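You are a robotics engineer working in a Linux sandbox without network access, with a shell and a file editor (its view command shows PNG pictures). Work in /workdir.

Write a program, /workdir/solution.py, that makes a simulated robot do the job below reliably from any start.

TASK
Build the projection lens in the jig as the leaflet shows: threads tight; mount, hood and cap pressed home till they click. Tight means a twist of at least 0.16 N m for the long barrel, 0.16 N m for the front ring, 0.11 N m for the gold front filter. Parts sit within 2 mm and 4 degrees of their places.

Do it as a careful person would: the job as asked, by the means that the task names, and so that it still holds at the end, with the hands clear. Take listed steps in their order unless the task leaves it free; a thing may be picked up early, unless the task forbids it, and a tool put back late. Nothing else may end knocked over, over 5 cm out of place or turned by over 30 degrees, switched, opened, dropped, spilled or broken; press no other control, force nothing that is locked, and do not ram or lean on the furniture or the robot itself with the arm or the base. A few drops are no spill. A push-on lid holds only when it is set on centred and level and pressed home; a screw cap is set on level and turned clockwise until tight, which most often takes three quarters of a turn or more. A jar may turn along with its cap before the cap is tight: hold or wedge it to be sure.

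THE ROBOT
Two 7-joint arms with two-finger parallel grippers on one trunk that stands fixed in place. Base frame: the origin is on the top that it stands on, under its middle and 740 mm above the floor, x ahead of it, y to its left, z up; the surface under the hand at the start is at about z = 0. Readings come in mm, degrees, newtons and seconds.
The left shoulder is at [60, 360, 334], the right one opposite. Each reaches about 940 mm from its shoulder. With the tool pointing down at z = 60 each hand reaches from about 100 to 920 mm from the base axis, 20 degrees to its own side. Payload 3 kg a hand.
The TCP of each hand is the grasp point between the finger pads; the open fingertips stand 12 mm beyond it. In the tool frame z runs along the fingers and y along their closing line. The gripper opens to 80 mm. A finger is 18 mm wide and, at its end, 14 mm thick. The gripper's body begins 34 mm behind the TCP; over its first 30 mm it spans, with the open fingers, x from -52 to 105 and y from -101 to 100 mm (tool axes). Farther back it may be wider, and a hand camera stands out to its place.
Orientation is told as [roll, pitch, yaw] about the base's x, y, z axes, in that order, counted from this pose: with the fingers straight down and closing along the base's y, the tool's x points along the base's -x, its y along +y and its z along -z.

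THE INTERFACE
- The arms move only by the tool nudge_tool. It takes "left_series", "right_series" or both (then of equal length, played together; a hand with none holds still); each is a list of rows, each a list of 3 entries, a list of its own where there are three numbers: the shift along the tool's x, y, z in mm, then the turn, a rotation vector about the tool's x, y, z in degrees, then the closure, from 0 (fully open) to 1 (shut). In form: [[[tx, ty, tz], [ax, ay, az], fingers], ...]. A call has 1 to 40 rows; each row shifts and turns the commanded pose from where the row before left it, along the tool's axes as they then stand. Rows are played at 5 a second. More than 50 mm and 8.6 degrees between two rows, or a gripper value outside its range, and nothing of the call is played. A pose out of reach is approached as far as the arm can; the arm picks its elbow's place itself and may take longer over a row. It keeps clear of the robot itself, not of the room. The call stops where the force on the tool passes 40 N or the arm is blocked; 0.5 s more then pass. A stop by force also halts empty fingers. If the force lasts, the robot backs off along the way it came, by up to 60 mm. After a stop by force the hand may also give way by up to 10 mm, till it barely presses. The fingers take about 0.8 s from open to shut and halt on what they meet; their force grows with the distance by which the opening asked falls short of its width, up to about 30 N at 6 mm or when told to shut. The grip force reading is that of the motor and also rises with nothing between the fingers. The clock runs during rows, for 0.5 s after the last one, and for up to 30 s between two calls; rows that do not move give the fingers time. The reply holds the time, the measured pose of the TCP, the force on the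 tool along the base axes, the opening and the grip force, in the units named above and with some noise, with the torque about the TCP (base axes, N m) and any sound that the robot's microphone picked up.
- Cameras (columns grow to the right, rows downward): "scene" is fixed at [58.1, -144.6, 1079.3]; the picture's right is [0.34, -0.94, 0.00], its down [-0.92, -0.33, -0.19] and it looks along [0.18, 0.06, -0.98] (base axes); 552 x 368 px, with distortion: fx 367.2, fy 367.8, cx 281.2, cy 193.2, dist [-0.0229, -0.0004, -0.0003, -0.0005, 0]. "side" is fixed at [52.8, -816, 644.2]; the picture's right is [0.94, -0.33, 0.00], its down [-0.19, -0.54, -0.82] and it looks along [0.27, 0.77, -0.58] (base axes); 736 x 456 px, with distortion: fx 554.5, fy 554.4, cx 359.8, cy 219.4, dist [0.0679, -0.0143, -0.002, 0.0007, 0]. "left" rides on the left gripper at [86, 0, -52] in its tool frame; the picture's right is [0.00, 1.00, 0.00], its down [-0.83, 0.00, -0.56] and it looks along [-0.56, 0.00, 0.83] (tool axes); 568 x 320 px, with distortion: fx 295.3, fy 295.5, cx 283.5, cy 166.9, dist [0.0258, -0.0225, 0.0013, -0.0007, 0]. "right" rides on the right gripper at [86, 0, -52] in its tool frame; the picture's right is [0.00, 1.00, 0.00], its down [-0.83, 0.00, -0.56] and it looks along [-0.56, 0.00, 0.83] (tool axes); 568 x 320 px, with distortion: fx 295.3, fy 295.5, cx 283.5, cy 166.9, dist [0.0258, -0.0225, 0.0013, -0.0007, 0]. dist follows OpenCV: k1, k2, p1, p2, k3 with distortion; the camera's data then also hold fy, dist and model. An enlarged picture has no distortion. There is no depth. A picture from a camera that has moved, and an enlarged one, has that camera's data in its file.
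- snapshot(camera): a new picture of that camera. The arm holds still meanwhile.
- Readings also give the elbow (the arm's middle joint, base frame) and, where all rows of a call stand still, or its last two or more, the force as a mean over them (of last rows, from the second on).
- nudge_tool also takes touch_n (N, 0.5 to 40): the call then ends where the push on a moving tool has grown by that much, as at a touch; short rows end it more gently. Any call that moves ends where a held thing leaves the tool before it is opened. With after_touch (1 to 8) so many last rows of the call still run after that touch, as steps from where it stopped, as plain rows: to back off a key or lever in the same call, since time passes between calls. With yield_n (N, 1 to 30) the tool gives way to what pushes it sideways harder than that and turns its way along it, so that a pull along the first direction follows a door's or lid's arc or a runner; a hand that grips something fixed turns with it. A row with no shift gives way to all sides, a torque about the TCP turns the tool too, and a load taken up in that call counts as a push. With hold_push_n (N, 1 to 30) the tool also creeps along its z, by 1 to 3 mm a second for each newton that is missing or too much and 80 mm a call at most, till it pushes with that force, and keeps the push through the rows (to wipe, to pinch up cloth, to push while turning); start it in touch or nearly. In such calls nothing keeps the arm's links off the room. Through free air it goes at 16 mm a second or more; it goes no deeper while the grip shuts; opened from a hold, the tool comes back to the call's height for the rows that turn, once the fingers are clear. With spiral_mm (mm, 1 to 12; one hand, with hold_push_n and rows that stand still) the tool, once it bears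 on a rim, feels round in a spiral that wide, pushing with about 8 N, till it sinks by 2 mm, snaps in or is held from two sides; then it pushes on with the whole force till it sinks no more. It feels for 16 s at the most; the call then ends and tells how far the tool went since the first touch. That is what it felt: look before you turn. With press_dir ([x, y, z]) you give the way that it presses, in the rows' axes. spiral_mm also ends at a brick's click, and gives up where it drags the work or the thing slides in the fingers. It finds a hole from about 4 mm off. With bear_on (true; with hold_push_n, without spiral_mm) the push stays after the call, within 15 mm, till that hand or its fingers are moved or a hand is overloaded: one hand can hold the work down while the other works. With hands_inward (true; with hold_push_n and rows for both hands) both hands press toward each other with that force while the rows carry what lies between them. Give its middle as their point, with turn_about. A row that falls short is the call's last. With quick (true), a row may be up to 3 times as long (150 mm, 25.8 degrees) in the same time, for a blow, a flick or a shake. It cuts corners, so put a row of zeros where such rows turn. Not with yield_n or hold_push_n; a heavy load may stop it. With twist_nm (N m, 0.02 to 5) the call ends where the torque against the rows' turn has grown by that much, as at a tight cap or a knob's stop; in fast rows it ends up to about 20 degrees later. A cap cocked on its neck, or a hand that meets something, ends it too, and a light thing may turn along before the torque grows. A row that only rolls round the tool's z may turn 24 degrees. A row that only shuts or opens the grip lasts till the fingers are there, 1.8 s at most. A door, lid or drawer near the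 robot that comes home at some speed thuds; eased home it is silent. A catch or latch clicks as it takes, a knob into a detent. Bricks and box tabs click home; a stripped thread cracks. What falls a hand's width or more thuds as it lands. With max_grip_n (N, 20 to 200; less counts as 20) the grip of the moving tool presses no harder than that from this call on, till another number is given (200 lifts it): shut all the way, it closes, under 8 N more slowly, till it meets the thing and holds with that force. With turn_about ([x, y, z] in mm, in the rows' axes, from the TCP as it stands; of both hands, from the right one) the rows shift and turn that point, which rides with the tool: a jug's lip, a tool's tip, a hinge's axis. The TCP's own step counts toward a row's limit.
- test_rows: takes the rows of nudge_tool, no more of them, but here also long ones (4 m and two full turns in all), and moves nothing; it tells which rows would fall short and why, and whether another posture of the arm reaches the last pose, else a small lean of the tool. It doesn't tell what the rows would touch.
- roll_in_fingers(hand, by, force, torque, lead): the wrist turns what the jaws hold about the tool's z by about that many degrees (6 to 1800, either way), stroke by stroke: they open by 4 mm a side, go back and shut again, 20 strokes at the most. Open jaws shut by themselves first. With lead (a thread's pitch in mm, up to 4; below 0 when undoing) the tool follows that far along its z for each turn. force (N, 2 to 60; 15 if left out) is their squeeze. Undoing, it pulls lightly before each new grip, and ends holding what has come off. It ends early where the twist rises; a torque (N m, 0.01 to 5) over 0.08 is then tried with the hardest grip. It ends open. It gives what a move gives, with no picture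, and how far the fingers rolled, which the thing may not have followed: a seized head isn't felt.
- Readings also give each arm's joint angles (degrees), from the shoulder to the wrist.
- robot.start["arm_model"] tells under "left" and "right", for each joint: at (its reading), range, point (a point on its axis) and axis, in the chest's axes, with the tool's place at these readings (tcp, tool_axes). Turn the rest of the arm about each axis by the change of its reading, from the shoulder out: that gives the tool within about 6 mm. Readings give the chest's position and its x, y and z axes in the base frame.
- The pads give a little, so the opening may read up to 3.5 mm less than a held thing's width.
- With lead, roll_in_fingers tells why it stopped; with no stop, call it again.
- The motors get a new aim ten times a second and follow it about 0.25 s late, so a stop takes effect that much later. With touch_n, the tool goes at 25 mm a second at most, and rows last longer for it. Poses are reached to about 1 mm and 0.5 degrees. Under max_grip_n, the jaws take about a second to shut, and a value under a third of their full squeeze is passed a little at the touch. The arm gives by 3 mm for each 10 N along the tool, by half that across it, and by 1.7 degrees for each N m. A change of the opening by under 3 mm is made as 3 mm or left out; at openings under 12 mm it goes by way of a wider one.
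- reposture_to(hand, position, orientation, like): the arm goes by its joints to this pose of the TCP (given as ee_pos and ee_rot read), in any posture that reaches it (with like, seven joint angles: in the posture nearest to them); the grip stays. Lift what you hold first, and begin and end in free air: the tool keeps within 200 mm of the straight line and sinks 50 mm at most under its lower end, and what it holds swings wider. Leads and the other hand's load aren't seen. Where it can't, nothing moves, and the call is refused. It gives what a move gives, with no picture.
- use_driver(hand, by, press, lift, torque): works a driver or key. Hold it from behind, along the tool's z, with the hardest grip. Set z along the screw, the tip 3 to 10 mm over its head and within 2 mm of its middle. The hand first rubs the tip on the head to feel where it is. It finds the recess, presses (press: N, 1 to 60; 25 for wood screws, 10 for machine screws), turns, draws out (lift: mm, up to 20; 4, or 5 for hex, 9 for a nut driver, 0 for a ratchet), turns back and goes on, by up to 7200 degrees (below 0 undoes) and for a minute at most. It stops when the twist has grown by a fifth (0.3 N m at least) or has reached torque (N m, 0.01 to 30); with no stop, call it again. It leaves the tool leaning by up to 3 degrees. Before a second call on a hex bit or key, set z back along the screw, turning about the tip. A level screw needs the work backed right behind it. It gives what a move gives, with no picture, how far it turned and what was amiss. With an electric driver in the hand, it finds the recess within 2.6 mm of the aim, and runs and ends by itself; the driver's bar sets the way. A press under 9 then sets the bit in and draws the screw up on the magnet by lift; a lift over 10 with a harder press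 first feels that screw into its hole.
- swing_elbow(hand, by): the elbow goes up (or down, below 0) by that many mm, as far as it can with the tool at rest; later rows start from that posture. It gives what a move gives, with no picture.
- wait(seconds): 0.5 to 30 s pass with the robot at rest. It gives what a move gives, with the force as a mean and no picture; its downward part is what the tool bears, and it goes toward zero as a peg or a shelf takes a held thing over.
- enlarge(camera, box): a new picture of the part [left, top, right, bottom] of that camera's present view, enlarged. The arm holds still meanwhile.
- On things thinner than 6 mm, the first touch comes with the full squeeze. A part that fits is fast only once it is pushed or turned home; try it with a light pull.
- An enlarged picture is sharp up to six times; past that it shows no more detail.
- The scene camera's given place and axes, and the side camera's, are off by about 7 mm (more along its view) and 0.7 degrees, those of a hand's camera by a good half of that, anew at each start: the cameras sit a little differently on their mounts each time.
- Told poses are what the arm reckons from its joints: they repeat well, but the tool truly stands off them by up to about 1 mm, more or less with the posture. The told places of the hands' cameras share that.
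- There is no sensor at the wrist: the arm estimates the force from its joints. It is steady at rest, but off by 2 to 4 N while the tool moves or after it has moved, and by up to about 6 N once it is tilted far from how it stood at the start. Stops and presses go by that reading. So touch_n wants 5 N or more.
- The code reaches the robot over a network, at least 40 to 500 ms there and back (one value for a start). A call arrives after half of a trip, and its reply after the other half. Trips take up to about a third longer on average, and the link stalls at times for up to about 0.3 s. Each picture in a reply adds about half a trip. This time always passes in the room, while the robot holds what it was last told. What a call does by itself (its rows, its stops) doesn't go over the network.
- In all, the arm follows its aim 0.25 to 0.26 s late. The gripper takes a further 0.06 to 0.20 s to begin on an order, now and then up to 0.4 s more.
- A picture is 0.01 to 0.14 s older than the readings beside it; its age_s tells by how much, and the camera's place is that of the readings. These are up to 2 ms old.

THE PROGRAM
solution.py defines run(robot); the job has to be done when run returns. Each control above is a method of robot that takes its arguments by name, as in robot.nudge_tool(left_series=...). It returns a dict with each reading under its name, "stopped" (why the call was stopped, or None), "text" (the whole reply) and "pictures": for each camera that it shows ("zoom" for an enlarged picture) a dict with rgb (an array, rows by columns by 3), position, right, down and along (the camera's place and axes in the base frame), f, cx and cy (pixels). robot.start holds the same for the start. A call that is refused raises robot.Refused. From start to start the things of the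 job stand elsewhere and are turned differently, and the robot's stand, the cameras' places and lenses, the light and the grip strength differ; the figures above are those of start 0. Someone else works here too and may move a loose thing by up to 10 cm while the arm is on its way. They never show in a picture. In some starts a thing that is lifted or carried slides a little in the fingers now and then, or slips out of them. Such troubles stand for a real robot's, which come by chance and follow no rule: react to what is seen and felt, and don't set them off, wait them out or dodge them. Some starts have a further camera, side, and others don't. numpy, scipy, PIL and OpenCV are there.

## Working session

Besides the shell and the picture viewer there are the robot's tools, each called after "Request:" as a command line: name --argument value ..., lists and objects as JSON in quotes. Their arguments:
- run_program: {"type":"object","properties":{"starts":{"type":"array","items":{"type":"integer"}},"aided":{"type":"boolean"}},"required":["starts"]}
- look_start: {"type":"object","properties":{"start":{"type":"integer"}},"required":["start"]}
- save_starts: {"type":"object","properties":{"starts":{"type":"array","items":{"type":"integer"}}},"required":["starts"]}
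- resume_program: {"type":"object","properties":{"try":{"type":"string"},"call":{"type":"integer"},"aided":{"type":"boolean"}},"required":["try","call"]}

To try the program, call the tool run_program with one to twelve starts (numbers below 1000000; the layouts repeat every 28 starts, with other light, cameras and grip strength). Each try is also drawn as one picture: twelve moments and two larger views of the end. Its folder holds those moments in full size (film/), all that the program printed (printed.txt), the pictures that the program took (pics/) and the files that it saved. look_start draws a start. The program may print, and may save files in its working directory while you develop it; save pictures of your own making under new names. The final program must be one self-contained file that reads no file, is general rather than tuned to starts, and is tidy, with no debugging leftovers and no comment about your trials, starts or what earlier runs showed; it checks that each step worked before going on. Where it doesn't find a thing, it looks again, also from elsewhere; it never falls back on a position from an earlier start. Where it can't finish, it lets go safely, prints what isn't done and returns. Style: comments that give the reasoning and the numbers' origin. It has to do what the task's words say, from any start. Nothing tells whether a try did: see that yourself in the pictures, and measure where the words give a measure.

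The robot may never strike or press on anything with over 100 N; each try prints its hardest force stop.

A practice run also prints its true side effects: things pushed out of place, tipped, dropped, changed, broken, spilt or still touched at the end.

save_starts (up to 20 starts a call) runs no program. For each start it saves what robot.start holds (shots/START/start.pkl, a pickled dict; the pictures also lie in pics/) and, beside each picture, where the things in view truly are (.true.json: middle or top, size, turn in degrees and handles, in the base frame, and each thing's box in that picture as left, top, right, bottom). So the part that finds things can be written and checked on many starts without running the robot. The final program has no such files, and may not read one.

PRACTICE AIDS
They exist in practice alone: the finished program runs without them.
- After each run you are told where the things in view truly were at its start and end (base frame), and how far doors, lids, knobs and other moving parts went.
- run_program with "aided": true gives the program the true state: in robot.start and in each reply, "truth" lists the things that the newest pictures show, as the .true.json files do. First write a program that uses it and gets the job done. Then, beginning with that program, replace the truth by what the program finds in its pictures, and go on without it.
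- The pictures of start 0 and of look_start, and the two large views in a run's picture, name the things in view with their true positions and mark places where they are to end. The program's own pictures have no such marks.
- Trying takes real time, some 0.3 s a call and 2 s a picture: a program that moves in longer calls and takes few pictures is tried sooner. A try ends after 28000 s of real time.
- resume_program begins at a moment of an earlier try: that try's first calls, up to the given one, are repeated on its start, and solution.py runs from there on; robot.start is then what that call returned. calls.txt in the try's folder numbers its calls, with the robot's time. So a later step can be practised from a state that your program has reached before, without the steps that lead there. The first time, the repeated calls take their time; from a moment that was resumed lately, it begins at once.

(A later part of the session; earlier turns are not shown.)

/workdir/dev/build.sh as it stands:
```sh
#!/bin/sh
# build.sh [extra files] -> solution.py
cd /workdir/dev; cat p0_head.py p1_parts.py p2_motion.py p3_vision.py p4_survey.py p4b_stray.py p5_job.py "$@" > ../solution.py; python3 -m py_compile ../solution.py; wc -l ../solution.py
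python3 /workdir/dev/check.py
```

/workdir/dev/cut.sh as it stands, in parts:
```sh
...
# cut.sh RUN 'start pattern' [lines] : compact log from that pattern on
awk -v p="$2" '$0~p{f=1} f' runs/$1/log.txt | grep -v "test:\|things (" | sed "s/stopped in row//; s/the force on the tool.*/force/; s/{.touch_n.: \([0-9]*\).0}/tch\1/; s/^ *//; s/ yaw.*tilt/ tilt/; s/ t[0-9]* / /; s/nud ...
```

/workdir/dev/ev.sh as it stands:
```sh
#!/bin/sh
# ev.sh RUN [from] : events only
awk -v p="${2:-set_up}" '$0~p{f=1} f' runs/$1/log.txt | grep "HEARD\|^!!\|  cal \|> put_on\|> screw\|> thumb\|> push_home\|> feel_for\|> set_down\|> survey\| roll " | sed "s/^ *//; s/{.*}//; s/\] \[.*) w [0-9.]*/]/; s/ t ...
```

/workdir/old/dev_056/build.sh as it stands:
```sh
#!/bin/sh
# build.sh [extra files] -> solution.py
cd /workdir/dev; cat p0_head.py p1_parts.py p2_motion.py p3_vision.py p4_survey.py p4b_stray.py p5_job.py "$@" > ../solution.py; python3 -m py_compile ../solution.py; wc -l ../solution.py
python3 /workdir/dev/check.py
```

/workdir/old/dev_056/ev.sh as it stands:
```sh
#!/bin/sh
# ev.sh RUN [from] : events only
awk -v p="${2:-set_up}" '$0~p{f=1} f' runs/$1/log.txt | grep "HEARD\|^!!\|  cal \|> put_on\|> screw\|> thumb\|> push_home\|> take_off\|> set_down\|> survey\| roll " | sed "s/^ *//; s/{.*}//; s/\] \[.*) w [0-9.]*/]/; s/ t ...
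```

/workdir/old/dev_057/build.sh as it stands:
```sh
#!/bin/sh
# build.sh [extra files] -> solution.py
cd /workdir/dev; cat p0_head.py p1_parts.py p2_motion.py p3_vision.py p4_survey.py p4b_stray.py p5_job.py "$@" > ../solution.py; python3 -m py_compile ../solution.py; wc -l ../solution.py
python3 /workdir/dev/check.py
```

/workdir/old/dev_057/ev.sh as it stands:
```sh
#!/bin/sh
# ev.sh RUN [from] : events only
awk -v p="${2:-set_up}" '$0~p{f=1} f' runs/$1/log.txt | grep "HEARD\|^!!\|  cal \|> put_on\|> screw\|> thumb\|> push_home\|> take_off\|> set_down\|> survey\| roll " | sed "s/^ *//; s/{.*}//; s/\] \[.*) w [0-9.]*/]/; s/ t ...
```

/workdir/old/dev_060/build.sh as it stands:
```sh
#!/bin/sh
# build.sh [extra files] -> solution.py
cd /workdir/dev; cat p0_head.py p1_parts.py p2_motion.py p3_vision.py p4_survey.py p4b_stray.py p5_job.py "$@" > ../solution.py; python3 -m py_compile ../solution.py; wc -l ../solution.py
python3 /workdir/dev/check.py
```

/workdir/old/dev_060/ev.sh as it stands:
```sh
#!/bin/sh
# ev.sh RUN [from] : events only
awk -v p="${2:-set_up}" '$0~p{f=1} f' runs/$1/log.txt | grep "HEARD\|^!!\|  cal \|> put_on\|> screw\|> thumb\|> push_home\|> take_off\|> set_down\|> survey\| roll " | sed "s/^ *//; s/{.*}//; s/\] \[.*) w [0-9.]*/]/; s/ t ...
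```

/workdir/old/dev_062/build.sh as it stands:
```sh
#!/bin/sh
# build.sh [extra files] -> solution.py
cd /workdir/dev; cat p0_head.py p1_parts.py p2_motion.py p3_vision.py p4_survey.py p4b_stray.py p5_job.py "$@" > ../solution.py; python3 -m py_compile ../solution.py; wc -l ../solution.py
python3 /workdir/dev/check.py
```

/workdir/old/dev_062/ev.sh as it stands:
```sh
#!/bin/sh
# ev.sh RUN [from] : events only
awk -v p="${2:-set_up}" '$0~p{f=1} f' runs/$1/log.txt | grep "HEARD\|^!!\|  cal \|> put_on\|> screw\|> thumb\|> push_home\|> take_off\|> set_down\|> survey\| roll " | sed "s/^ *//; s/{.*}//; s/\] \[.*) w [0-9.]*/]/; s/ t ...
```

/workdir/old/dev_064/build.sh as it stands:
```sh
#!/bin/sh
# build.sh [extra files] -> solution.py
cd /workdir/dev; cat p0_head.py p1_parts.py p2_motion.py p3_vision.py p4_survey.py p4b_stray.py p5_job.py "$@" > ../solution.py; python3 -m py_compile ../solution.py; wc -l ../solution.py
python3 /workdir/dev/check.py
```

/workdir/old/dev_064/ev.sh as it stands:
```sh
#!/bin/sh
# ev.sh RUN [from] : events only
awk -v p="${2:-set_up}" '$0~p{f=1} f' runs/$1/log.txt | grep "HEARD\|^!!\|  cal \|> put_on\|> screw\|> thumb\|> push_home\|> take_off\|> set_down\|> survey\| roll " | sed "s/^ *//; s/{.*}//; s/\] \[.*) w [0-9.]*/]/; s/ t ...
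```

Request:
run_program --starts '[246,250,251,258,259,260,261,262,263,264,265,266]' --aided true

```text
start 246: the program ran to its end; ended at 1509 s after 849 calls; force stops 0; side effects: none; picture: runs/065_start246/film.png
truly, at the start (base frame, mm): gold lens cell middle [360.0, 181.0, 8.0], turned -77.0 degrees; spacer ring middle [458.0, 105.0, 7.0], turned 69.0 degrees; red lens cell middle [310.0, 416.0, 8.0], turned 165.0 degrees; aperture stop middle [175.0, 100.0, 7.0], turned -46.0 degrees; green lens cell middle [432.0, 247.0, 8.0], turned -33.0 degrees; spacer ring middle [282.0, 25.0, 7.0], turned 1.0 degrees; blue lens cell middle [496.0, -68.0, 8.0], turned -60.0 degrees; aperture ring middle [181.0, -161.0, 8.0], turned -88.0 degrees; orange trim ring middle [174.0, -298.0, 6.0], turned 74.0 degrees; ribbed focus ring middle [519.0, -240.0, 22.0], turned -174.0 degrees; square lens mount middle [233.0, 251.0, 10.0], turned 110.0 degrees; long barrel middle [491.0, -378.0, 25.0], turned 177.0 degrees; front ring middle [314.0, -248.0, 10.0], turned 12.0 degrees; gold front filter middle [430.0, -289.0, 7.0], turned 48.0 degrees; lens hood middle [475.0, -148.0, 14.0], turned -85.0 degrees; white lens cap middle [376.0, -410.0, 8.0], turned 56.0 degrees
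truly, at the end (base frame, mm): gold lens cell middle [390.0, -20.0, 34.0], turned -132.0 degrees; spacer ring middle [390.0, -20.0, 88.0], turned 27.0 degrees; red lens cell middle [390.0, -20.0, 56.0], turned 66.0 degrees; aperture stop middle [390.0, -20.0, 67.0], turned -80.0 degrees; green lens cell middle [390.0, -20.0, 77.0], turned -106.0 degrees; spacer ring middle [390.0, -20.0, 45.0], turned -72.0 degrees; blue lens cell middle [390.0, -20.0, 99.0], turned -108.0 degrees; aperture ring middle [390.0, -20.0, 35.0], turned -112.0 degrees; orange trim ring middle [390.0, -20.0, 49.0], turned 39.0 degrees; ribbed focus ring middle [390.0, -20.0, 76.0], turned -178.0 degrees; square lens mount middle [390.0, -20.0, 20.0], turned 91.0 degrees; long barrel middle [390.0, -20.0, 65.0], turned 11.0 degrees; front ring middle [390.0, -20.0, 109.0], turned -22.0 degrees; gold front filter middle [390.0, -20.0, 123.0], turned 31.0 degrees; lens hood middle [390.0, -20.0, 134.0], turned -126.0 degrees; white lens cap middle [390.0, -20.0, 149.0], turned 74.0 degrees
the blue cell is no longer in the hand; looking again
the long barrel is not where it was seen; looking again
the focus ring is no longer in the hand; looking again
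The lens is built.
calls 849 time 1508.5 MB 332

start 250: the program ran to its end; ended at 1395 s after 728 calls; force stops 0; side effects: none; picture: runs/065_start250/film.png
truly, at the start (base frame, mm): gold lens cell middle [100.0, -7.0, 8.0], turned -11.0 degrees; spacer ring middle [217.0, 245.0, 7.0], turned -36.0 degrees; red lens cell middle [310.0, 254.0, 8.0], turned -121.0 degrees; aperture stop middle [450.0, -6.0, 7.0], turned 102.0 degrees; green lens cell middle [443.0, 69.0, 8.0], turned -25.0 degrees; spacer ring middle [337.0, 111.0, 7.0], turned -104.0 degrees; blue lens cell middle [239.0, 125.0, 8.0], turned -131.0 degrees; aperture ring middle [211.0, 32.0, 8.0], turned 78.0 degrees; orange trim ring middle [233.0, -231.0, 6.0], turned 132.0 degrees; ribbed focus ring middle [521.0, -236.0, 22.0], turned -39.0 degrees; square lens mount middle [124.0, 128.0, 10.0], turned -35.0 degrees; long barrel middle [474.0, -419.0, 25.0], turned -5.0 degrees; front ring middle [138.0, -88.0, 10.0], turned -126.0 degrees; gold front filter middle [288.0, -148.0, 7.0], turned 96.0 degrees; lens hood middle [405.0, -210.0, 14.0], turned -25.0 degrees; white lens cap middle [312.0, -380.0, 8.0], turned -173.0 degrees
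truly, at the end (base frame, mm): gold lens cell middle [340.0, -21.0, 34.0], turned -90.0 degrees; spacer ring middle [340.0, -21.0, 45.0], turned -97.0 degrees; red lens cell middle [340.0, -20.0, 56.0], turned -175.0 degrees; aperture stop middle [340.0, -20.0, 66.0], turned 178.0 degrees; green lens cell middle [340.0, -20.0, 77.0], turned 40.0 degrees; spacer ring middle [340.0, -20.0, 88.0], turned 142.0 degrees; blue lens cell middle [340.0, -20.0, 99.0], turned -158.0 degrees; aperture ring middle [340.0, -20.0, 35.0], turned 5.0 degrees; orange trim ring middle [340.0, -20.0, 49.0], turned 87.0 degrees; ribbed focus ring middle [340.0, -20.0, 76.0], turned -30.0 degrees; square lens mount middle [340.0, -20.0, 20.0], turned -89.0 degrees; long barrel middle [340.0, -20.0, 65.0], turned -82.0 degrees; front ring middle [340.0, -20.0, 109.0], turned -156.0 degrees; gold front filter middle [340.0, -20.0, 123.0], turned 52.0 degrees; lens hood middle [340.0, -20.0, 134.0], turned -33.0 degrees; white lens cap middle [340.0, -20.0, 149.0], turned 170.0 degrees
the spacer ring catches 8.4 mm above its place; looking again
The lens is built.
calls 728 time 1394.6 MB 332

start 251: the program ran to its end; ended at 1936 s after 1027 calls; force stops 1, the hardest at 46 N; side effects: none; picture: runs/065_start251/film.png
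truly, at the start (base frame, mm): gold lens cell middle [518.0, 2.0, 8.0], turned 148.0 degrees; spacer ring middle [334.0, 205.0, 7.0], turned -98.0 degrees; red lens cell middle [503.0, 224.0, 8.0], turned -52.0 degrees; aperture stop middle [265.0, 73.0, 7.0], turned -126.0 degrees; green lens cell middle [403.0, 356.0, 8.0], turned 143.0 degrees; spacer ring middle [500.0, 354.0, 7.0], turned 47.0 degrees; blue lens cell middle [227.0, 203.0, 8.0], turned -119.0 degrees; aperture ring middle [360.0, -54.0, 8.0], turned 51.0 degrees; orange trim ring middle [398.0, -252.0, 6.0], turned -35.0 degrees; ribbed focus ring middle [515.0, -120.0, 22.0], turned 18.0 degrees; square lens mount middle [552.0, 455.0, 10.0], turned 112.0 degrees; long barrel middle [494.0, -265.0, 25.0], turned -81.0 degrees; front ring middle [287.0, -244.0, 10.0], turned 22.0 degrees; gold front filter middle [343.0, -159.0, 7.0], turned -68.0 degrees; lens hood middle [507.0, 138.0, 14.0], turned -167.0 degrees; white lens cap middle [270.0, -72.0, 8.0], turned -81.0 degrees
truly, at the end (base frame, mm): gold lens cell middle [390.0, 80.0, 34.0], turned 40.0 degrees; spacer ring middle [390.0, 80.0, 45.0], turned -140.0 degrees; red lens cell middle [390.0, 80.0, 56.0], turned -148.0 degrees; aperture stop middle [390.0, 80.0, 67.0], turned -103.0 degrees; green lens cell middle [391.0, 80.0, 77.0], turned 71.0 degrees; spacer ring middle [390.0, 80.0, 88.0], turned -30.0 degrees; blue lens cell middle [390.0, 80.0, 99.0], turned 84.0 degrees; aperture ring middle [390.0, 80.0, 35.0], turned 16.0 degrees; orange trim ring middle [390.0, 80.0, 49.0], turned -52.0 degrees; ribbed focus ring middle [390.0, 80.0, 76.0], turned 61.0 degrees; square lens mount middle [390.0, 80.0, 20.0],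 turned 1.0 degrees; long barrel middle [390.0, 80.0, 65.0], turned -92.0 degrees; front ring middle [390.0, 80.0, 109.0], turned 11.0 degrees; gold front filter middle [390.0, 80.0, 123.0], turned -96.0 degrees; lens hood middle [390.0, 80.0, 134.0], turned 91.0 degrees; white lens cap middle [390.0, 80.0, 149.0], turned -94.0 degrees
the blue cell is no longer in the hand; looking again
The lens is built.
calls 1027 time 1936.2 MB 332

start 258: the program ran to its end; ended at 1184 s after 717 calls; force stops 0; side effects: none; picture: runs/065_start258/film.png
truly, at the start (base frame, mm): gold lens cell middle [244.0, 8.0, 8.0], turned 155.0 degrees; spacer ring middle [103.0, 158.0, 7.0], turned 28.0 degrees; red lens cell middle [436.0, 188.0, 8.0], turned 126.0 degrees; aperture stop middle [465.0, 43.0, 7.0], turned 97.0 degrees; green lens cell middle [506.0, 120.0, 8.0], turned 15.0 degrees; spacer ring middle [499.0, -80.0, 7.0], turned -110.0 degrees; blue lens cell middle [396.0, 85.0, 8.0], turned -2.0 degrees; aperture ring middle [489.0, -233.0, 8.0], turned -24.0 degrees; orange trim ring middle [466.0, -455.0, 6.0], turned 12.0 degrees; ribbed focus ring middle [183.0, -244.0, 22.0], turned 20.0 degrees; square lens mount middle [259.0, -99.0, 10.0], turned -20.0 degrees; long barrel middle [458.0, -359.0, 25.0], turned -153.0 degrees; front ring middle [319.0, -248.0, 10.0], turned -82.0 degrees; gold front filter middle [329.0, -331.0, 7.0], turned -124.0 degrees; lens hood middle [496.0, -538.0, 14.0], turned -4.0 degrees; white lens cap middle [349.0, -476.0, 8.0], turned 153.0 degrees
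truly, at the end (base frame, mm): gold lens cell middle [390.0, -120.0, 34.0], turned 91.0 degrees; red lens cell middle [390.0, -120.0, 56.0], turned 68.0 degrees; aperture stop middle [390.0, -120.0, 67.0], turned 54.0 degrees; green lens cell middle [390.0, -120.0, 77.0], turned -59.0 degrees; spacer ring middle [390.0, -120.0, 45.0], turned -51.0 degrees; blue lens cell middle [390.0, -120.0, 99.0], turned -65.0 degrees; aperture ring middle [390.0, -120.0, 35.0], turned 6.0 degrees; orange trim ring middle [390.0, -120.0, 49.0], turned -22.0 degrees; ribbed focus ring middle [390.0, -120.0, 76.0], turned -37.0 degrees; square lens mount middle [390.0, -120.0, 20.0], turned -89.0 degrees; long barrel middle [390.0, -120.0, 65.0], turned -87.0 degrees; front ring middle [390.0, -120.0, 109.0], turned -127.0 degrees; gold front filter middle [390.0, -120.0, 123.0], turned -135.0 degrees; lens hood middle [390.0, -120.0, 134.0], turned 14.0 degrees; white lens cap middle [390.0, -120.0, 149.0], turned 166.0 degrees
The lens is built.
calls 717 time 1183.8 MB 332

start 259: the program ran to its end; ended at 1330 s after 628 calls; force stops 0; side effects: none; picture: runs/065_start259/film.png
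truly, at the start (base frame, mm): gold lens cell middle [329.0, 108.0, 8.0], turned -12.0 degrees; spacer ring middle [420.0, 259.0, 7.0], turned -13.0 degrees; red lens cell middle [514.0, -118.0, 8.0], turned 130.0 degrees; aperture stop middle [422.0, 109.0, 7.0], turned 73.0 degrees; green lens cell middle [463.0, 367.0, 8.0], turned -39.0 degrees; spacer ring middle [150.0, -31.0, 7.0], turned -48.0 degrees; blue lens cell middle [508.0, 162.0, 8.0], turned 10.0 degrees; aperture ring middle [229.0, -22.0, 8.0], turned 94.0 degrees; orange trim ring middle [369.0, -236.0, 6.0], turned -96.0 degrees; ribbed focus ring middle [285.0, -229.0, 22.0], turned -67.0 degrees; square lens mount middle [218.0, 239.0, 10.0], turned 115.0 degrees; long barrel middle [553.0, -420.0, 25.0], turned 92.0 degrees; front ring middle [372.0, -147.0, 10.0], turned -101.0 degrees; gold front filter middle [404.0, -428.0, 7.0], turned 141.0 degrees; lens hood middle [518.0, 76.0, 14.0], turned -131.0 degrees; white lens cap middle [509.0, -283.0, 8.0], turned 10.0 degrees
truly, at the end (base frame, mm): gold lens cell middle [390.0, -20.0, 34.0], turned -62.0 degrees; spacer ring middle [390.0, -20.0, 88.0], turned -90.0 degrees; red lens cell middle [390.0, -19.0, 56.0], turned -170.0 degrees; aperture stop middle [390.0, -20.0, 67.0], turned 9.0 degrees; green lens cell middle [390.0, -20.0, 77.0], turned -131.0 degrees; blue lens cell middle [390.0, -20.0, 99.0], turned -87.0 degrees; aperture ring middle [390.0, -20.0, 35.0], turned 29.0 degrees; orange trim ring middle [390.0, -20.0, 49.0], turned 139.0 degrees; ribbed focus ring middle [390.0, -20.0, 76.0], turned -95.0 degrees; square lens mount middle [390.0, -20.0, 20.0], turned 1.0 degrees; long barrel middle [390.0, -20.0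, 65.0], turned -76.0 degrees; front ring middle [390.0, -20.0, 109.0], turned -135.0 degrees; gold front filter middle [390.0, -20.0, 123.0], turned 154.0 degrees; lens hood middle [390.0, -20.0, 134.0], turned -80.0 degrees; white lens cap middle [390.0, -20.0, 149.0], turned 5.0 degrees
The lens is built.
calls 628 time 1329.8 MB 332

start 260: the program ran to its end; ended at 1448 s after 1315 calls; force stops 0; side effects: none; picture: runs/065_start260/film.png
truly, at the start (base frame, mm): gold lens cell middle [479.0, 273.0, 8.0], turned -109.0 degrees; spacer ring middle [358.0, 236.0, 7.0], turned 90.0 degrees; red lens cell middle [312.0, 173.0, 8.0], turned 112.0 degrees; aperture stop middle [259.0, 277.0, 7.0], turned 126.0 degrees; green lens cell middle [21.0, 188.0, 8.0], turned 18.0 degrees; spacer ring middle [117.0, 40.0, 7.0], turned 0.0 degrees; blue lens cell middle [452.0, 112.0, 8.0], turned 129.0 degrees; aperture ring middle [223.0, -298.0, 8.0], turned -112.0 degrees; orange trim ring middle [450.0, -61.0, 6.0], turned 74.0 degrees; ribbed focus ring middle [295.0, -158.0, 22.0], turned 179.0 degrees; square lens mount middle [364.0, 404.0, 10.0], turned 138.0 degrees; long barrel middle [397.0, -360.0, 25.0], turned 103.0 degrees; front ring middle [79.0, -131.0, 10.0], turned 105.0 degrees; gold front filter middle [465.0, -246.0, 7.0], turned -106.0 degrees; lens hood middle [215.0, 50.0, 14.0], turned 83.0 degrees; white lens cap middle [536.0, -369.0, 8.0], turned -62.0 degrees
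truly, at the end (base frame, mm): gold lens cell middle [341.0, 30.0, 34.0], turned 171.0 degrees; spacer ring middle [340.0, 30.0, 45.0], turned 31.0 degrees; red lens cell middle [340.0, 30.0, 56.0], turned 50.0 degrees; aperture stop middle [340.0, 30.0, 66.0], turned 73.0 degrees; green lens cell middle [340.0, 30.0, 77.0], turned -85.0 degrees; spacer ring middle [341.0, 30.0, 88.0], turned -9.0 degrees; blue lens cell middle [340.0, 30.0, 99.0], turned -6.0 degrees; aperture ring middle [340.0, 30.0, 35.0], turned -138.0 degrees; orange trim ring middle [341.0, 30.0, 49.0], turned -73.0 degrees; ribbed focus ring middle [340.0, 30.0, 76.0], turned 143.0 degrees; square lens mount middle [340.0, 30.0, 20.0], turned 1.0 degrees; long barrel middle [340.0, 30.0, 65.0], turned -79.0 degrees; front ring middle [340.0, 30.0, 109.0], turned 94.0 degrees; gold front filter middle [340.0, 30.0, 123.0], turned -117.0 degrees; lens hood middle [340.0, 30.0, 134.0], turned 1.0 degrees; white lens cap middle [340.0, 30.0, 149.0], turned -45.0 degrees
The lens is built.
calls 1315 time 1447.4 MB 332

start 261: the program ran to its end; ended at 1387 s after 884 calls; force stops 0; side effects: none; picture: runs/065_start261/film.png
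truly, at the start (base frame, mm): gold lens cell middle [280.0, 263.0, 8.0], turned 6.0 degrees; spacer ring middle [456.0, 31.0, 7.0], turned 175.0 degrees; red lens cell middle [136.0, 131.0, 8.0], turned 116.0 degrees; aperture stop middle [208.0, 273.0, 7.0], turned -127.0 degrees; green lens cell middle [334.0, 401.0, 8.0], turned 19.0 degrees; spacer ring middle [372.0, 207.0, 7.0], turned 159.0 degrees; blue lens cell middle [450.0, -93.0, 8.0], turned -75.0 degrees; aperture ring middle [216.0, -300.0, 8.0], turned -58.0 degrees; orange trim ring middle [309.0, -161.0, 6.0], turned -107.0 degrees; ribbed focus ring middle [344.0, -246.0, 22.0], turned -73.0 degrees; square lens mount middle [217.0, 170.0, 10.0], turned -179.0 degrees; long barrel middle [443.0, -240.0, 25.0], turned 64.0 degrees; front ring middle [614.0, -361.0, 10.0], turned 54.0 degrees; gold front filter middle [87.0, -71.0, 7.0], turned -113.0 degrees; lens hood middle [186.0, 20.0, 14.0], turned -138.0 degrees; white lens cap middle [422.0, -449.0, 8.0], turned -66.0 degrees
truly, at the end (base frame, mm): gold lens cell middle [340.0, -20.0, 34.0], turned -51.0 degrees; spacer ring middle [340.0, -21.0, 45.0], turned -112.0 degrees; aperture stop middle [340.0, -20.0, 66.0], turned 148.0 degrees; green lens cell middle [340.0, -20.0, 77.0], turned -94.0 degrees; spacer ring middle [340.0, -20.0, 88.0], turned 96.0 degrees; blue lens cell middle [340.0, -20.0, 99.0], turned 129.0 degrees; orange trim ring middle [340.0, -20.0, 49.0], turned -4.0 degrees; ribbed focus ring middle [340.0, -20.0, 76.0], turned -76.0 degrees; square lens mount middle [340.0, -20.0, 20.0], turned 89.0 degrees; long barrel middle [340.0, -20.0, 65.0], turned -83.0 degrees; front ring middle [340.0, -20.0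, 109.0], turned 56.0 degrees; lens hood middle [340.0, -20.0, 134.0], turned 169.0 degrees; white lens cap middle [340.0, -20.0, 149.0], turned -26.0 degrees
The lens is built.
calls 884 time 1386.8 MB 332

start 262: the program ran to its end; ended at 1133 s after 602 calls; force stops 0; side effects: none; picture: runs/065_start262/film.png
truly, at the start (base frame, mm): gold lens cell middle [260.0, 214.0, 8.0], turned -98.0 degrees; spacer ring middle [318.0, 62.0, 7.0], turned 73.0 degrees; red lens cell middle [505.0, -54.0, 8.0], turned -178.0 degrees; aperture stop middle [392.0, -10.0, 7.0], turned 26.0 degrees; green lens cell middle [216.0, 50.0, 8.0], turned 20.0 degrees; spacer ring middle [459.0, 22.0, 7.0], turned -21.0 degrees; blue lens cell middle [576.0, 160.0, 8.0], turned -96.0 degrees; aperture ring middle [184.0, -350.0, 8.0], turned -9.0 degrees; orange trim ring middle [496.0, -162.0, 6.0], turned 65.0 degrees; ribbed focus ring middle [192.0, -223.0, 22.0], turned 161.0 degrees; square lens mount middle [241.0, -57.0, 10.0], turned -25.0 degrees; long barrel middle [411.0, -505.0, 25.0], turned -79.0 degrees; front ring middle [428.0, -402.0, 10.0], turned -100.0 degrees; gold front filter middle [309.0, -419.0, 7.0], turned 74.0 degrees; lens hood middle [592.0, -398.0, 14.0], turned -149.0 degrees; white lens cap middle [397.0, -251.0, 8.0], turned -93.0 degrees
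truly, at the end (base frame, mm): gold lens cell middle [390.0, -120.0, 34.0], turned -179.0 degrees; spacer ring middle [390.0, -120.0, 88.0], turned 23.0 degrees; red lens cell middle [390.0, -120.0, 56.0], turned -116.0 degrees; aperture stop middle [390.0, -120.0, 67.0], turned -19.0 degrees; green lens cell middle [390.0, -120.0, 77.0], turned -14.0 degrees; spacer ring middle [390.0, -120.0, 45.0], turned -54.0 degrees; blue lens cell middle [390.0, -120.0, 99.0], turned -179.0 degrees; aperture ring middle [390.0, -120.0, 35.0], turned -43.0 degrees; orange trim ring middle [390.0, -120.0, 49.0], turned 84.0 degrees; ribbed focus ring middle [390.0, -120.0, 76.0], turned 144.0 degrees; square lens mount middle [390.0, -120.0, 20.0], turned -89.0 degrees; long barrel middle [390.0, -120.0, 65.0], turned -98.0 degrees; front ring middle [390.0, -120.0, 109.0], turned -113.0 degrees; gold front filter middle [390.0, -120.0, 123.0], turned 16.0 degrees; lens hood middle [390.0, -120.0, 134.0], turned -174.0 degrees; white lens cap middle [390.0, -120.0, 149.0], turned -99.0 degrees
The lens is built.
calls 602 time 1132.7 MB 332

start 263: the program ran to its end; ended at 1413 s after 804 calls; force stops 0; side effects: none; picture: runs/065_start263/film.png
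truly, at the start (base frame, mm): gold lens cell middle [470.0, 61.0, 8.0], turned 167.0 degrees; spacer ring middle [354.0, 143.0, 7.0], turned 98.0 degrees; red lens cell middle [268.0, 183.0, 8.0], turned -22.0 degrees; aperture stop middle [274.0, 113.0, 7.0], turned -69.0 degrees; green lens cell middle [78.0, 180.0, 8.0], turned -150.0 degrees; spacer ring middle [177.0, 3.0, 7.0], turned -84.0 degrees; blue lens cell middle [305.0, 379.0, 8.0], turned -49.0 degrees; aperture ring middle [350.0, -164.0, 8.0], turned 54.0 degrees; orange trim ring middle [452.0, -43.0, 6.0], turned 23.0 degrees; ribbed focus ring middle [153.0, -209.0, 22.0], turned -27.0 degrees; square lens mount middle [357.0, 292.0, 10.0], turned -78.0 degrees; long barrel middle [456.0, -373.0, 25.0], turned -95.0 degrees; front ring middle [214.0, -93.0, 10.0], turned -39.0 degrees; gold front filter middle [298.0, -286.0, 7.0], turned -143.0 degrees; lens hood middle [445.0, -225.0, 14.0], turned 79.0 degrees; white lens cap middle [367.0, -427.0, 8.0], turned 90.0 degrees
truly, at the end (base frame, mm): gold lens cell middle [340.0, -20.0, 34.0], turned 14.0 degrees; spacer ring middle [340.0, -20.0, 45.0], turned 23.0 degrees; red lens cell middle [340.0, -20.0, 56.0], turned -86.0 degrees; aperture stop middle [340.0, -20.0, 66.0], turned -139.0 degrees; green lens cell middle [340.0, -20.0, 77.0], turned 118.0 degrees; spacer ring middle [340.0, -20.0, 88.0], turned -160.0 degrees; blue lens cell middle [340.0, -20.0, 99.0], turned -84.0 degrees; aperture ring middle [340.0, -20.0, 35.0], turned 27.0 degrees; orange trim ring middle [340.0, -20.0, 49.0], turned 57.0 degrees; ribbed focus ring middle [340.0, -20.0, 76.0], turned -32.0 degrees; square lens mount middle [340.0, -20.0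, 20.0], turned -179.0 degrees; long barrel middle [340.0, -20.0, 65.0], turned -94.0 degrees; front ring middle [340.0, -20.0, 109.0], turned -114.0 degrees; gold front filter middle [340.0, -20.0, 123.0], turned -170.0 degrees; lens hood middle [340.0, -20.0, 134.0], turned 86.0 degrees; white lens cap middle [340.0, -20.0, 149.0], turned 129.0 degrees
the gold cell is not where it was seen; looking again
the white cap is no longer in the hand; looking again
The lens is built.
calls 804 time 1413.0 MB 332

start 264: the program ran to its end; ended at 1391 s after 654 calls; force stops 0; side effects: none; picture: runs/065_start264/film.png
truly, at the start (base frame, mm): gold lens cell middle [339.0, 283.0, 8.0], turned -87.0 degrees; spacer ring middle [493.0, -56.0, 7.0], turned -14.0 degrees; red lens cell middle [448.0, 175.0, 8.0], turned 56.0 degrees; aperture stop middle [82.0, 73.0, 7.0], turned -180.0 degrees; green lens cell middle [376.0, 158.0, 8.0], turned 163.0 degrees; spacer ring middle [389.0, 36.0, 7.0], turned -78.0 degrees; blue lens cell middle [298.0, -7.0, 8.0], turned 177.0 degrees; aperture ring middle [484.0, -274.0, 8.0], turned -106.0 degrees; orange trim ring middle [254.0, -106.0, 6.0], turned -159.0 degrees; ribbed focus ring middle [575.0, -390.0, 22.0], turned 99.0 degrees; square lens mount middle [473.0, 51.0, 10.0], turned 102.0 degrees; long barrel middle [514.0, -563.0, 25.0], turned -12.0 degrees; front ring middle [313.0, -361.0, 10.0], turned 40.0 degrees; gold front filter middle [211.0, -195.0, 7.0], turned -4.0 degrees; lens hood middle [478.0, -151.0, 14.0], turned -49.0 degrees; white lens cap middle [364.0, -270.0, 8.0], turned 91.0 degrees
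truly, at the end (base frame, mm): gold lens cell middle [391.0, -120.0, 34.0], turned -159.0 degrees; spacer ring middle [390.0, -120.0, 88.0], turned 35.0 degrees; red lens cell middle [390.0, -121.0, 56.0], turned -19.0 degrees; aperture stop middle [390.0, -120.0, 67.0], turned 175.0 degrees; green lens cell middle [390.0, -120.0, 77.0], turned 82.0 degrees; spacer ring middle [390.0, -120.0, 45.0], turned -132.0 degrees; blue lens cell middle [390.0, -120.0, 99.0], turned 129.0 degrees; aperture ring middle [390.0, -120.0, 35.0], turned -73.0 degrees; orange trim ring middle [390.0, -120.0, 49.0], turned 98.0 degrees; ribbed focus ring middle [390.0, -120.0, 76.0], turned 99.0 degrees; square lens mount middle [390.0, -120.0, 20.0], turned 91.0 degrees; long barrel middle [390.0, -120.0, 65.0], turned -89.0 degrees; front ring middle [390.0, -120.0, 109.0], turned 12.0 degrees; gold front filter middle [390.0, -120.0, 123.0], turned -33.0 degrees; lens hood middle [390.0, -120.0, 134.0], turned -82.0 degrees; white lens cap middle [390.0, -120.0, 149.0], turned 73.0 degrees
The lens is built.
calls 654 time 1390.9 MB 332

start 265: the program ran to its end; ended at 1188 s after 834 calls; force stops 0; side effects: none; picture: runs/065_start265/film.png
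truly, at the start (base frame, mm): gold lens cell middle [437.0, 50.0, 8.0], turned 171.0 degrees; spacer ring middle [306.0, 127.0, 7.0], turned 48.0 degrees; red lens cell middle [377.0, 224.0, 8.0], turned -3.0 degrees; aperture stop middle [283.0, 4.0, 7.0], turned -37.0 degrees; green lens cell middle [219.0, 79.0, 8.0], turned -88.0 degrees; spacer ring middle [485.0, 202.0, 7.0], turned 70.0 degrees; blue lens cell middle [162.0, 211.0, 8.0], turned -81.0 degrees; aperture ring middle [429.0, -395.0, 8.0], turned 99.0 degrees; orange trim ring middle [209.0, -334.0, 6.0], turned 40.0 degrees; ribbed focus ring middle [361.0, -518.0, 22.0], turned -11.0 degrees; square lens mount middle [446.0, -95.0, 10.0], turned 177.0 degrees; long barrel middle [350.0, -290.0, 25.0], turned 70.0 degrees; front ring middle [172.0, -44.0, 10.0], turned 70.0 degrees; gold front filter middle [237.0, -439.0, 7.0], turned -31.0 degrees; lens hood middle [208.0, -233.0, 14.0], turned 166.0 degrees; white lens cap middle [574.0, -445.0, 8.0], turned 86.0 degrees
truly, at the end (base frame, mm): gold lens cell middle [340.0, -120.0, 34.0], turned -165.0 degrees; spacer ring middle [340.0, -120.0, 45.0], turned -8.0 degrees; red lens cell middle [340.0, -120.0, 56.0], turned -60.0 degrees; aperture stop middle [340.0, -120.0, 67.0], turned -68.0 degrees; green lens cell middle [340.0, -120.0, 77.0], turned -159.0 degrees; spacer ring middle [340.0, -120.0, 88.0], turned 23.0 degrees; blue lens cell middle [340.0, -120.0, 99.0], turned -95.0 degrees; aperture ring middle [340.0, -120.0, 35.0], turned 105.0 degrees; orange trim ring middle [340.0, -120.0, 49.0], turned 125.0 degrees; ribbed focus ring middle [340.0, -119.0, 76.0], turned 24.0 degrees; square lens mount middle [340.0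, -120.0, 20.0], turned -179.0 degrees; long barrel middle [340.0, -120.0, 65.0], turned -90.0 degrees; front ring middle [340.0, -120.0, 109.0], turned -14.0 degrees; gold front filter middle [340.0, -120.0, 123.0], turned -30.0 degrees; lens hood middle [340.0, -120.0, 134.0], turned 139.0 degrees; white lens cap middle [340.0, -120.0, 149.0], turned 58.0 degrees
The lens is built.
calls 834 time 1188.1 MB 332

start 266: the program ran to its end; ended at 1331 s after 1977 calls; force stops 0; side effects: none; picture: runs/065_start266/film.png
truly, at the start (base frame, mm): gold lens cell middle [199.0, 191.0, 8.0], turned -150.0 degrees; spacer ring middle [444.0, 272.0, 7.0], turned 17.0 degrees; red lens cell middle [259.0, 61.0, 8.0], turned -77.0 degrees; aperture stop middle [229.0, 256.0, 7.0], turned 80.0 degrees; green lens cell middle [564.0, 244.0, 8.0], turned 32.0 degrees; spacer ring middle [431.0, 109.0, 7.0], turned -157.0 degrees; blue lens cell middle [361.0, 156.0, 8.0], turned 84.0 degrees; aperture ring middle [198.0, -278.0, 8.0], turned 35.0 degrees; orange trim ring middle [434.0, -194.0, 6.0], turned 61.0 degrees; ribbed focus ring middle [398.0, -382.0, 22.0], turned -78.0 degrees; square lens mount middle [230.0, -121.0, 10.0], turned 111.0 degrees; long barrel middle [304.0, -324.0, 25.0], turned 124.0 degrees; front ring middle [567.0, -301.0, 10.0], turned -154.0 degrees; gold front filter middle [346.0, -243.0, 7.0], turned -74.0 degrees; lens hood middle [508.0, 104.0, 14.0], turned 5.0 degrees; white lens cap middle [333.0, -154.0, 8.0], turned -132.0 degrees
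truly, at the end (base frame, mm): gold lens cell middle [390.0, -20.0, 34.0], turned 138.0 degrees; spacer ring middle [390.0, -20.0, 88.0], turned -48.0 degrees; red lens cell middle [390.0, -20.0, 56.0], turned 158.0 degrees; aperture stop middle [390.0, -20.0, 66.0], turned 8.0 degrees; green lens cell middle [390.0, -19.0, 77.0], turned -38.0 degrees; spacer ring middle [390.0, -20.0, 45.0], turned -130.0 degrees; blue lens cell middle [390.0, -20.0, 99.0], turned 18.0 degrees; aperture ring middle [199.0, -279.0, 8.0], turned 36.0 degrees; orange trim ring middle [434.0, -194.0, 6.0], turned 61.0 degrees; ribbed focus ring middle [398.0, -382.0, 22.0], turned -78.0 degrees; square lens mount middle [390.0, -20.0, 20.0], turned 91.0 degrees; long barrel middle [390.0, -20.0, 65.0], turned 8.0 degrees; front ring middle [567.0, -301.0, 10.0], turned -154.0 degrees; gold front filter middle [346.0, -243.0, 7.0], turned -74.0 degrees; lens hood middle [508.0, 104.0, 14.0], turned 5.0 degrees; white lens cap middle [333.0, -154.0, 8.0], turned -132.0 degrees
the square mount is no longer in the hand; looking again
the red cell is not where it was seen; looking again
the long barrel is no longer in the hand; looking again
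there is no clear way for the left arm; looking again
Stopped: there is no way to set the aperture ring down.
Not done: aperture ring, orange trim ring, focus ring, front ring, gold front filter, lens hood, white cap.
calls 1977 time 1330.5 MB 332
```

```bash
cd /workdir; dev/build.sh >/dev/null; awk '/> put_on aperture ring/{f=1} f' runs/065_start266/log.txt | sed "s/stopped in row//; s/{.touch_n.: \([0-9]*\).0}/tch\1/; s/^ *//; s/ yaw.*tilt/ tilt/; s/ t[0-9]* / /; s/nudg //; s/, / /g; s/  */ /g; s/ F \[.*) w/ w/" | cut -c1-140 | awk '/^test:/{n++; if(n>4) next} !/^test:/{if(n>4) print "(" n " tests)"; n=0} {print}' | head -60
```

```text
> put_on aperture ring
> take_if_free <aperture ring [198.5 -279.1 0.0 0.0]>
> approach <aperture ring [198.5 -279.1 0.0 0.0]>
#694 r 19 [498.2 -480.6 350.3] [0.0 -0.1 -0.2] w 62.80 
test: left hand would fall short: row 8 (row 8: the arm would meet the other arm; short by 5.0 mm and 1.0 degrees; a
test: left hand would fall short: row 11 (row 11: the arm would meet the other arm; short by 9.0 mm and 0.0 degrees;
test: left hand would fall short: row 8 (row 8: the arm would meet the other arm; short by 8.0 mm and 1.0 degrees; a
test: left hand would fall short: row 11 (row 11: the arm would meet the other arm; short by 9.0 mm and 0.0 degrees;
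(12 tests)
#708 l 30 [202.9 -277.4 85.2] [0.0 0.3 -134.5] w 69.40 SHORT
test: left hand would fall short: row 2 3 4 (row 2: the arm would meet the robot's body; short by 1.0 mm and 7.0 d
test: left hand would fall short: row 6 7 8 (row 6: the arm would meet the other arm; short by 33.0 mm and 0.0 deg
test: left hand would fall short: row 1 2 3 4 (row 1: the arm would meet the other arm; short by 25.0 mm and 0.0 
test: left hand would fall short: row 1 6 7 8 (row 1: the arm would meet the other arm; short by 25.0 mm and 0.0 
(24 tests)
#734 l 13 [200.2 -278.4 56.7] [0.0 -0.2 -149.5] w 69.40 
< approach (L [198.5 -279.1 15.0 -150.0 0.0])
truth aperture ring (198.00 -278.00 8.00) (0.00 16.00) tilt 0 rel [-1.5 -1.5 48.7]
fit aperture ring [197.8 -278.0 -0.4 0.0] 0.91 misfit 0.41
#736 l 2 [197.6 -277.2 44.1] [0.0 -0.2 -149.9] w 69.40 
#737 l 12 tch10 [198.1 -277.6 15.3] [0.1 0.3 -150.0] w 69.40 
#738 l 2 [198.0 -277.6 15.4] [0.1 0.3 -150.0] w 53.60 
#739 l 4 [197.7 -277.5 44.9] [0.1 0.3 -149.9] w 53.60 
< take_if_free True
hold [-0.5 0.0 15.8] 150.00 0
truth aperture ring (198.00 -278.00 38.00) (30.00 46.00) tilt 0 rel [-0.0 0.6 6.9]
> lower aperture ring
test: left hand would fall short: row 1 (row 1: the arm would meet the other arm; short by 48.0 mm and 0.0 degrees; 
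test: left hand would fall short: row 1 (row 1: the arm would meet the other arm; short by 99.0 mm and 0.0 degrees; 
test: left hand would fall short: row 1 (row 1: the arm would meet the other arm; short by 159.0 mm and 0.0 degrees;
test: left hand would fall short: row 1 2 (row 1: the arm would meet the other arm; short by 228.0 mm and 0.0 degre
(10 tests)
!! lower there is no clear way for the left arm
!! put_on there is no clear way for the left arm
> set_down
test: left hand would fall short: row 1 (row 1: the arm would meet the other arm; short by 99.0 mm and 0.0 degrees; 
test: left hand would fall short: row 1 (row 1: the arm would meet the other arm; short by 99.0 mm and 0.0 degrees; 
test: left hand would fall short: row 1 2 (row 1: the arm would meet the other arm; short by 159.0 mm and 0.0 degre
test: left hand would fall short: row 1 (row 1: the arm would meet the other arm; short by 159.0 mm and 0.0 degrees;
(611 tests)
!! set_down there is no way to set the aperture ring down
> withdraw
> set_down
test: left hand would fall short: row 1 (row 1: the arm would meet the other arm; short by 99.0 mm and 0.0 degrees; 
test: left hand would fall short: row 1 (row 1: the arm would meet the other arm; short by 99.0 mm and 0.0 degrees; 
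test: left hand would fall short: row 1 2 (row 1: the arm would meet the other arm; short by 159.0 mm and 0.0 degre
test: left hand would fall short: row 1 (row 1: the arm would meet the other arm; short by 159.0 mm and 0.0 degrees;
(611 tests)
!! set_down there is no way to set the aperture ring down
#1973 l 17 tch10 [198.3 -278.1 15.2] [0.4 0.3 -149.9] w 53.50 
!! short time_s: 1319.7 left_ee_pos: [198.3 -278.1 15.2] left_ee_rot: [0.4 0.3 -149.9] left_ft_force: [0.5 1.8 2.3] left_torque: [-0.08 0.1 
#1974 l 2 [198.4 -278.1 15.1] [0.4 0.2 -149.9] w 69.50 
#1975 l 4 [197.8 -277.8 54.1] [0.1 0.0 -150.0] w 69.50 
#1977 l 31 [499.1 480.0 351.8] [0.1 -0.1 0.0] w 69.50 
```

```bash
cd /workdir; for d in runs/065_*; do echo -n "${d##*start}: calls with TW $(grep -c ' TW-\?[0-9]' $d/log.txt) >100: $(grep -c ' TW-\?1[0-9][0-9]' $d/log.txt) repo $(grep -c ' repo ' $d/log.txt) tests $(grep -c 'test:' $d/log.txt); "; grep -c "refused" $d/log.txt; done; dev/ev.sh 065_start251 'put_on long' | cut -c1-900; grep -n "passed its limit\|force on the tool passed" runs/065_start251/log.txt | cut -c1-220
```

```text
246: calls with TW 72 >100: 68 repo 1 tests 12; 0
250: calls with TW 35 >100: 32 repo 1 tests 33; 0
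251: calls with TW 435 >100: 429 repo 2 tests 0; 0
258: calls with TW 108 >100: 77 repo 1 tests 178; 0
259: calls with TW 110 >100: 104 repo 3 tests 0; 0
260: calls with TW 13 >100: 7 repo 3 tests 756; 0
261: calls with TW 7 >100: 7 repo 2 tests 315; 0
262: calls with TW 120 >100: 96 repo 1 tests 2; 0
263: calls with TW 154 >100: 142 repo 1 tests 113; 0
264: calls with TW 0 >100: 0 repo 0 tests 0; 0
265: calls with TW 102 >100: 67 repo 3 tests 186; 0
266: calls with TW 29 >100: 15 repo 2 tests 1268; 0
|long barrel|> set_down|SCREW|#420 r roll [389.9 80.5 98.9] TW128 129.00 pop OFF|#421 r [389.8 80.5 98.9] TW128 snap|#423 r roll [388.4 80.5 98.4] j61,51 TW115 107.00 pop OFF|#424 r [388.4 80.5 98.3] j61,51 TW115 snap|#426 r roll [389.9 80.1 96.6] TW123 475.00 pop OFF|#429 r roll [390.1 80.3 97.5] TW134 348.00 TW|#432 r roll [389.8 79.3 101.0] TW131 9.00 TW|#435 r roll [389.7 79.3 99.1] TW129 2.00 TW|LP|#450 r [389.7 79.2 98.9] TW129 snap
aperture ring|#472 r [388.7 80.8 117.8] TW132 pop|LP|#492 r [389.4 80.0 111.8] TW121 snap
orange trim ring|#511 r [389.6 78.8 116.8] TW131 pop|LP|TH|LP|#611 r [389.3 79.7 112.2] TW122 snap
focus ring|#634 r [388.8 80.6 104.6] TW138 pop|LP|TH|LP|TH|LP|TH|LP|#829 r [389.3 79.1 112.1] TW126 snap
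front ring|SCREW|#853 l roll [390.6 79.5 116.8] 566.00 pop OFF|#856 l roll [390.2 80.1 118.1] 499.00 TW|#859 l roll [390.4 79.6 119.2] 2.00 TW|#862 l roll [390.4 79.7 119.1] 9.00 TW|LP|#876 l [390.3 79.5 118.1] snap
gold front filter|#893 l [390.1 79.2 134.9] pop|SCREW|#898 l roll [390.3 79.9 134.6] 720.00|#901 l roll [390.2 79.7 135.0] 2.00 TW|#904 l roll [390.6 80.0 135.1] 2.00 TW|LP|#918 l [390.7 80.0 134.0] snap
lens hood|P|#946 l [389.8 79.0 141.8] snap
white cap|P|TH|#1020 l [390.6 79.8 169.4] snap|
834:     #810 t1432 r nudg 1  [389.9, 79.1, 125.0] [0.2, 0.0, 71.6] F [-1.6, 2.0, 0.9] T (-0.28, -0.28, -0.04) w 30.10  TW124   stopped in row 1 (right hand): the force on the tool passed  
```

```bash
cd /workdir; awk '/> put_on aperture ring/{f=1} f' runs/065_start266/log.txt | awk '/> lower/{f=1} /> set_down/{f=0} f' | cut -c1-150; echo; awk '/> put_on long barrel/{f=1} f' runs/065_start251/log.txt | grep -v "test:\|truth\|fit \|<" | sed "s/{.touch_n.: \([0-9]*\).0}/tch\1/; s/^ *//; s/ t[0-9]* / /; s/nudg //; s/, / /g; s/  */ /g; s/ F \[.*) w [0-9.]*//" | cut -c1-90 | awk 'NR<=24 || (/> put_on aperture/{c=14} 0) {print; next}' 2>/dev/null | head -0; awk '/> put_on long barrel/{f=1} f' runs/065_start251/log.txt | grep -v "test:\|truth\|fit \|  <" | sed "s/{.touch_n.: \([0-9]*\).0}/tch\1/; s/^ *//; s/ t[0-9]* / /; s/nudg //; s/, / /g; s/  */ /g; s/ F \[.*) w [0-9.]*//" | cut -c1-90 | awk '/> put_on/{c=0} {c++} c<=11' | head -48
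```

```text
> lower aperture ring
      test: left hand would fall short: row 1 (row 1: the arm would meet the other arm; short by 48.0 mm and 0.0 degrees; 
      test: left hand would fall short: row 1 (row 1: the arm would meet the other arm; short by 99.0 mm and 0.0 degrees; 
      test: left hand would fall short: row 1 (row 1: the arm would meet the other arm; short by 159.0 mm and 0.0 degrees;
      test: left hand would fall short: row 1, 2 (row 1: the arm would meet the other arm; short by 228.0 mm and 0.0 degre
      test: left hand would fall short: row 1, 2 (row 1: the arm would meet the other arm; short by 298.0 mm and 0.0 degre
      test: left hand would fall short: row 2 (row 2: the arm would meet the other arm; short by 16.0 mm and 0.0 degrees; 
      test: left hand would fall short: row 2 (row 2: the arm would meet the other arm; short by 16.0 mm and 0.0 degrees; 
      test: left hand would fall short: row 2 (row 2: the arm would meet the other arm; short by 16.0 mm and 0.0 degrees; 
      test: left hand would fall short: row 2 (row 2: the arm would meet the other arm; short by 16.0 mm and 0.0 degrees; 
      test: left hand would fall short: row 2 (row 2: the arm would meet the other arm; short by 16.0 mm and 0.0 degrees; 
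!! lower there is no clear way for the left arm
!! put_on there is no clear way for the left arm

> put_on long barrel
> take_if_free <long barrel_ [491.3 -266.5 0.0 -81.7]>
> approach <long barrel_ [491.3 -266.5 0.0 -81.7]>
#379 l 19 [501.4 479.5 349.8] [0.1 0.1 -0.1] TW124 
#380 l repo 0 {'position': [465.2802830843268 470.1174765773918 350.0] 'orientation': [0 0
#381 l 2 [500.5 480.0 350.2] [0.1 0.3 0.2] 
#383 r 17 [503.9 -349.1 78.2] [0.1 45.1 -81.5] j79,88 TW116 
#385 r 2 [507.7 -338.1 69.4] [0.1 45.1 -80.5] j80,88 TW118 
#386 r 26 tch10 [500.5 -294.3 25.1] [0.1 45.1 -80.5] j87,84 TW124 
#387 r 2 [500.6 -294.2 25.2] [0.2 45.1 -80.0] j87,85 TW124 
#388 r 3 [499.9 -294.4 55.0] [0.1 45.1 -80.0] j84,85 TW120 
> put_on aperture ring
> take_if_free <aperture ring [359.0 -54.0 0.0 0.0]>
> approach <aperture ring [359.0 -54.0 0.0 0.0]>
#459 r 28 [501.0 -478.6 351.7] [-0.2 0.0 0.2] 
#461 r 19 [360.4 -53.9 55.3] [0.1 -0.2 89.9] TW133 
#463 r 2 [359.2 -51.2 43.7] [0.1 0.3 89.8] TW136 
#464 r 12 tch10 [359.3 -51.4 14.7] [0.1 0.3 89.8] j61,22 TW142 
#465 r 2 [359.2 -51.3 14.9] [0.1 0.3 90.1] j61,22 TW142 
#466 r 4 [359.4 -51.6 44.8] [0.1 0.3 90.1] TW135 
hold [0.2 -0.0 15.2] -90.00 0
> lower aperture ring
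> put_on orange trim ring
> take_if_free <orange trim ring [398.6 -251.7 0.0 0.0]>
> approach <orange trim ring [398.6 -251.7 0.0 0.0]>
#498 r 22 [500.4 -479.3 350.7] [0.0 -0.2 0.1] 
#500 r 14 [398.2 -251.6 51.1] [0.1 0.2 59.9] TW132 
#502 r 2 [398.4 -250.0 38.8] [0.1 0.2 59.8] j62,16 TW137 
#503 r 11 tch10 [398.5 -250.0 14.0] [0.1 0.2 59.8] j74,17 TW142 
#504 r 2 [398.5 -250.1 14.0] [0.1 0.2 60.3] j75,17 TW142 
#505 r 3 [398.9 -250.5 43.9] [0.1 0.2 60.3] j63,18 TW133 
hold [-0.5 -0.0 14.3] -60.00 0
> lower orange trim ring
> put_on focus ring
> take_if_free <focus ring [512.5 -121.1 0.0 0.0]>
> approach <focus ring [512.5 -121.1 0.0 0.0]>
#617 r 22 [499.2 -480.9 349.8] [0.2 0.0 0.0] 
#619 r 15 [512.4 -121.3 83.3] [0.0 0.3 29.9] TW129 
#621 r 2 [515.7 -118.2 70.7] [0.0 0.3 29.8] TW131 
#622 r 14 tch10 [515.9 -117.5 37.6] [-0.2 -0.1 29.8] TW136 
#623 r 2 [515.9 -117.6 37.6] [-0.1 -0.1 29.8] TW136 
#624 r 3 [515.9 -117.2 67.4] [-0.2 -0.1 29.9] TW132 
hold [0.2 -0.0 37.9] -30.00 0
> lower focus ring
> put_on front ring
> take_if_free <front ring [285.5 -241.7 0.0 0.0]>
> approach <front ring [285.5 -241.7 0.0 0.0]>
#835 r 22 [499.8 -479.2 350.3] [0.2 -0.1 0.2] 
```

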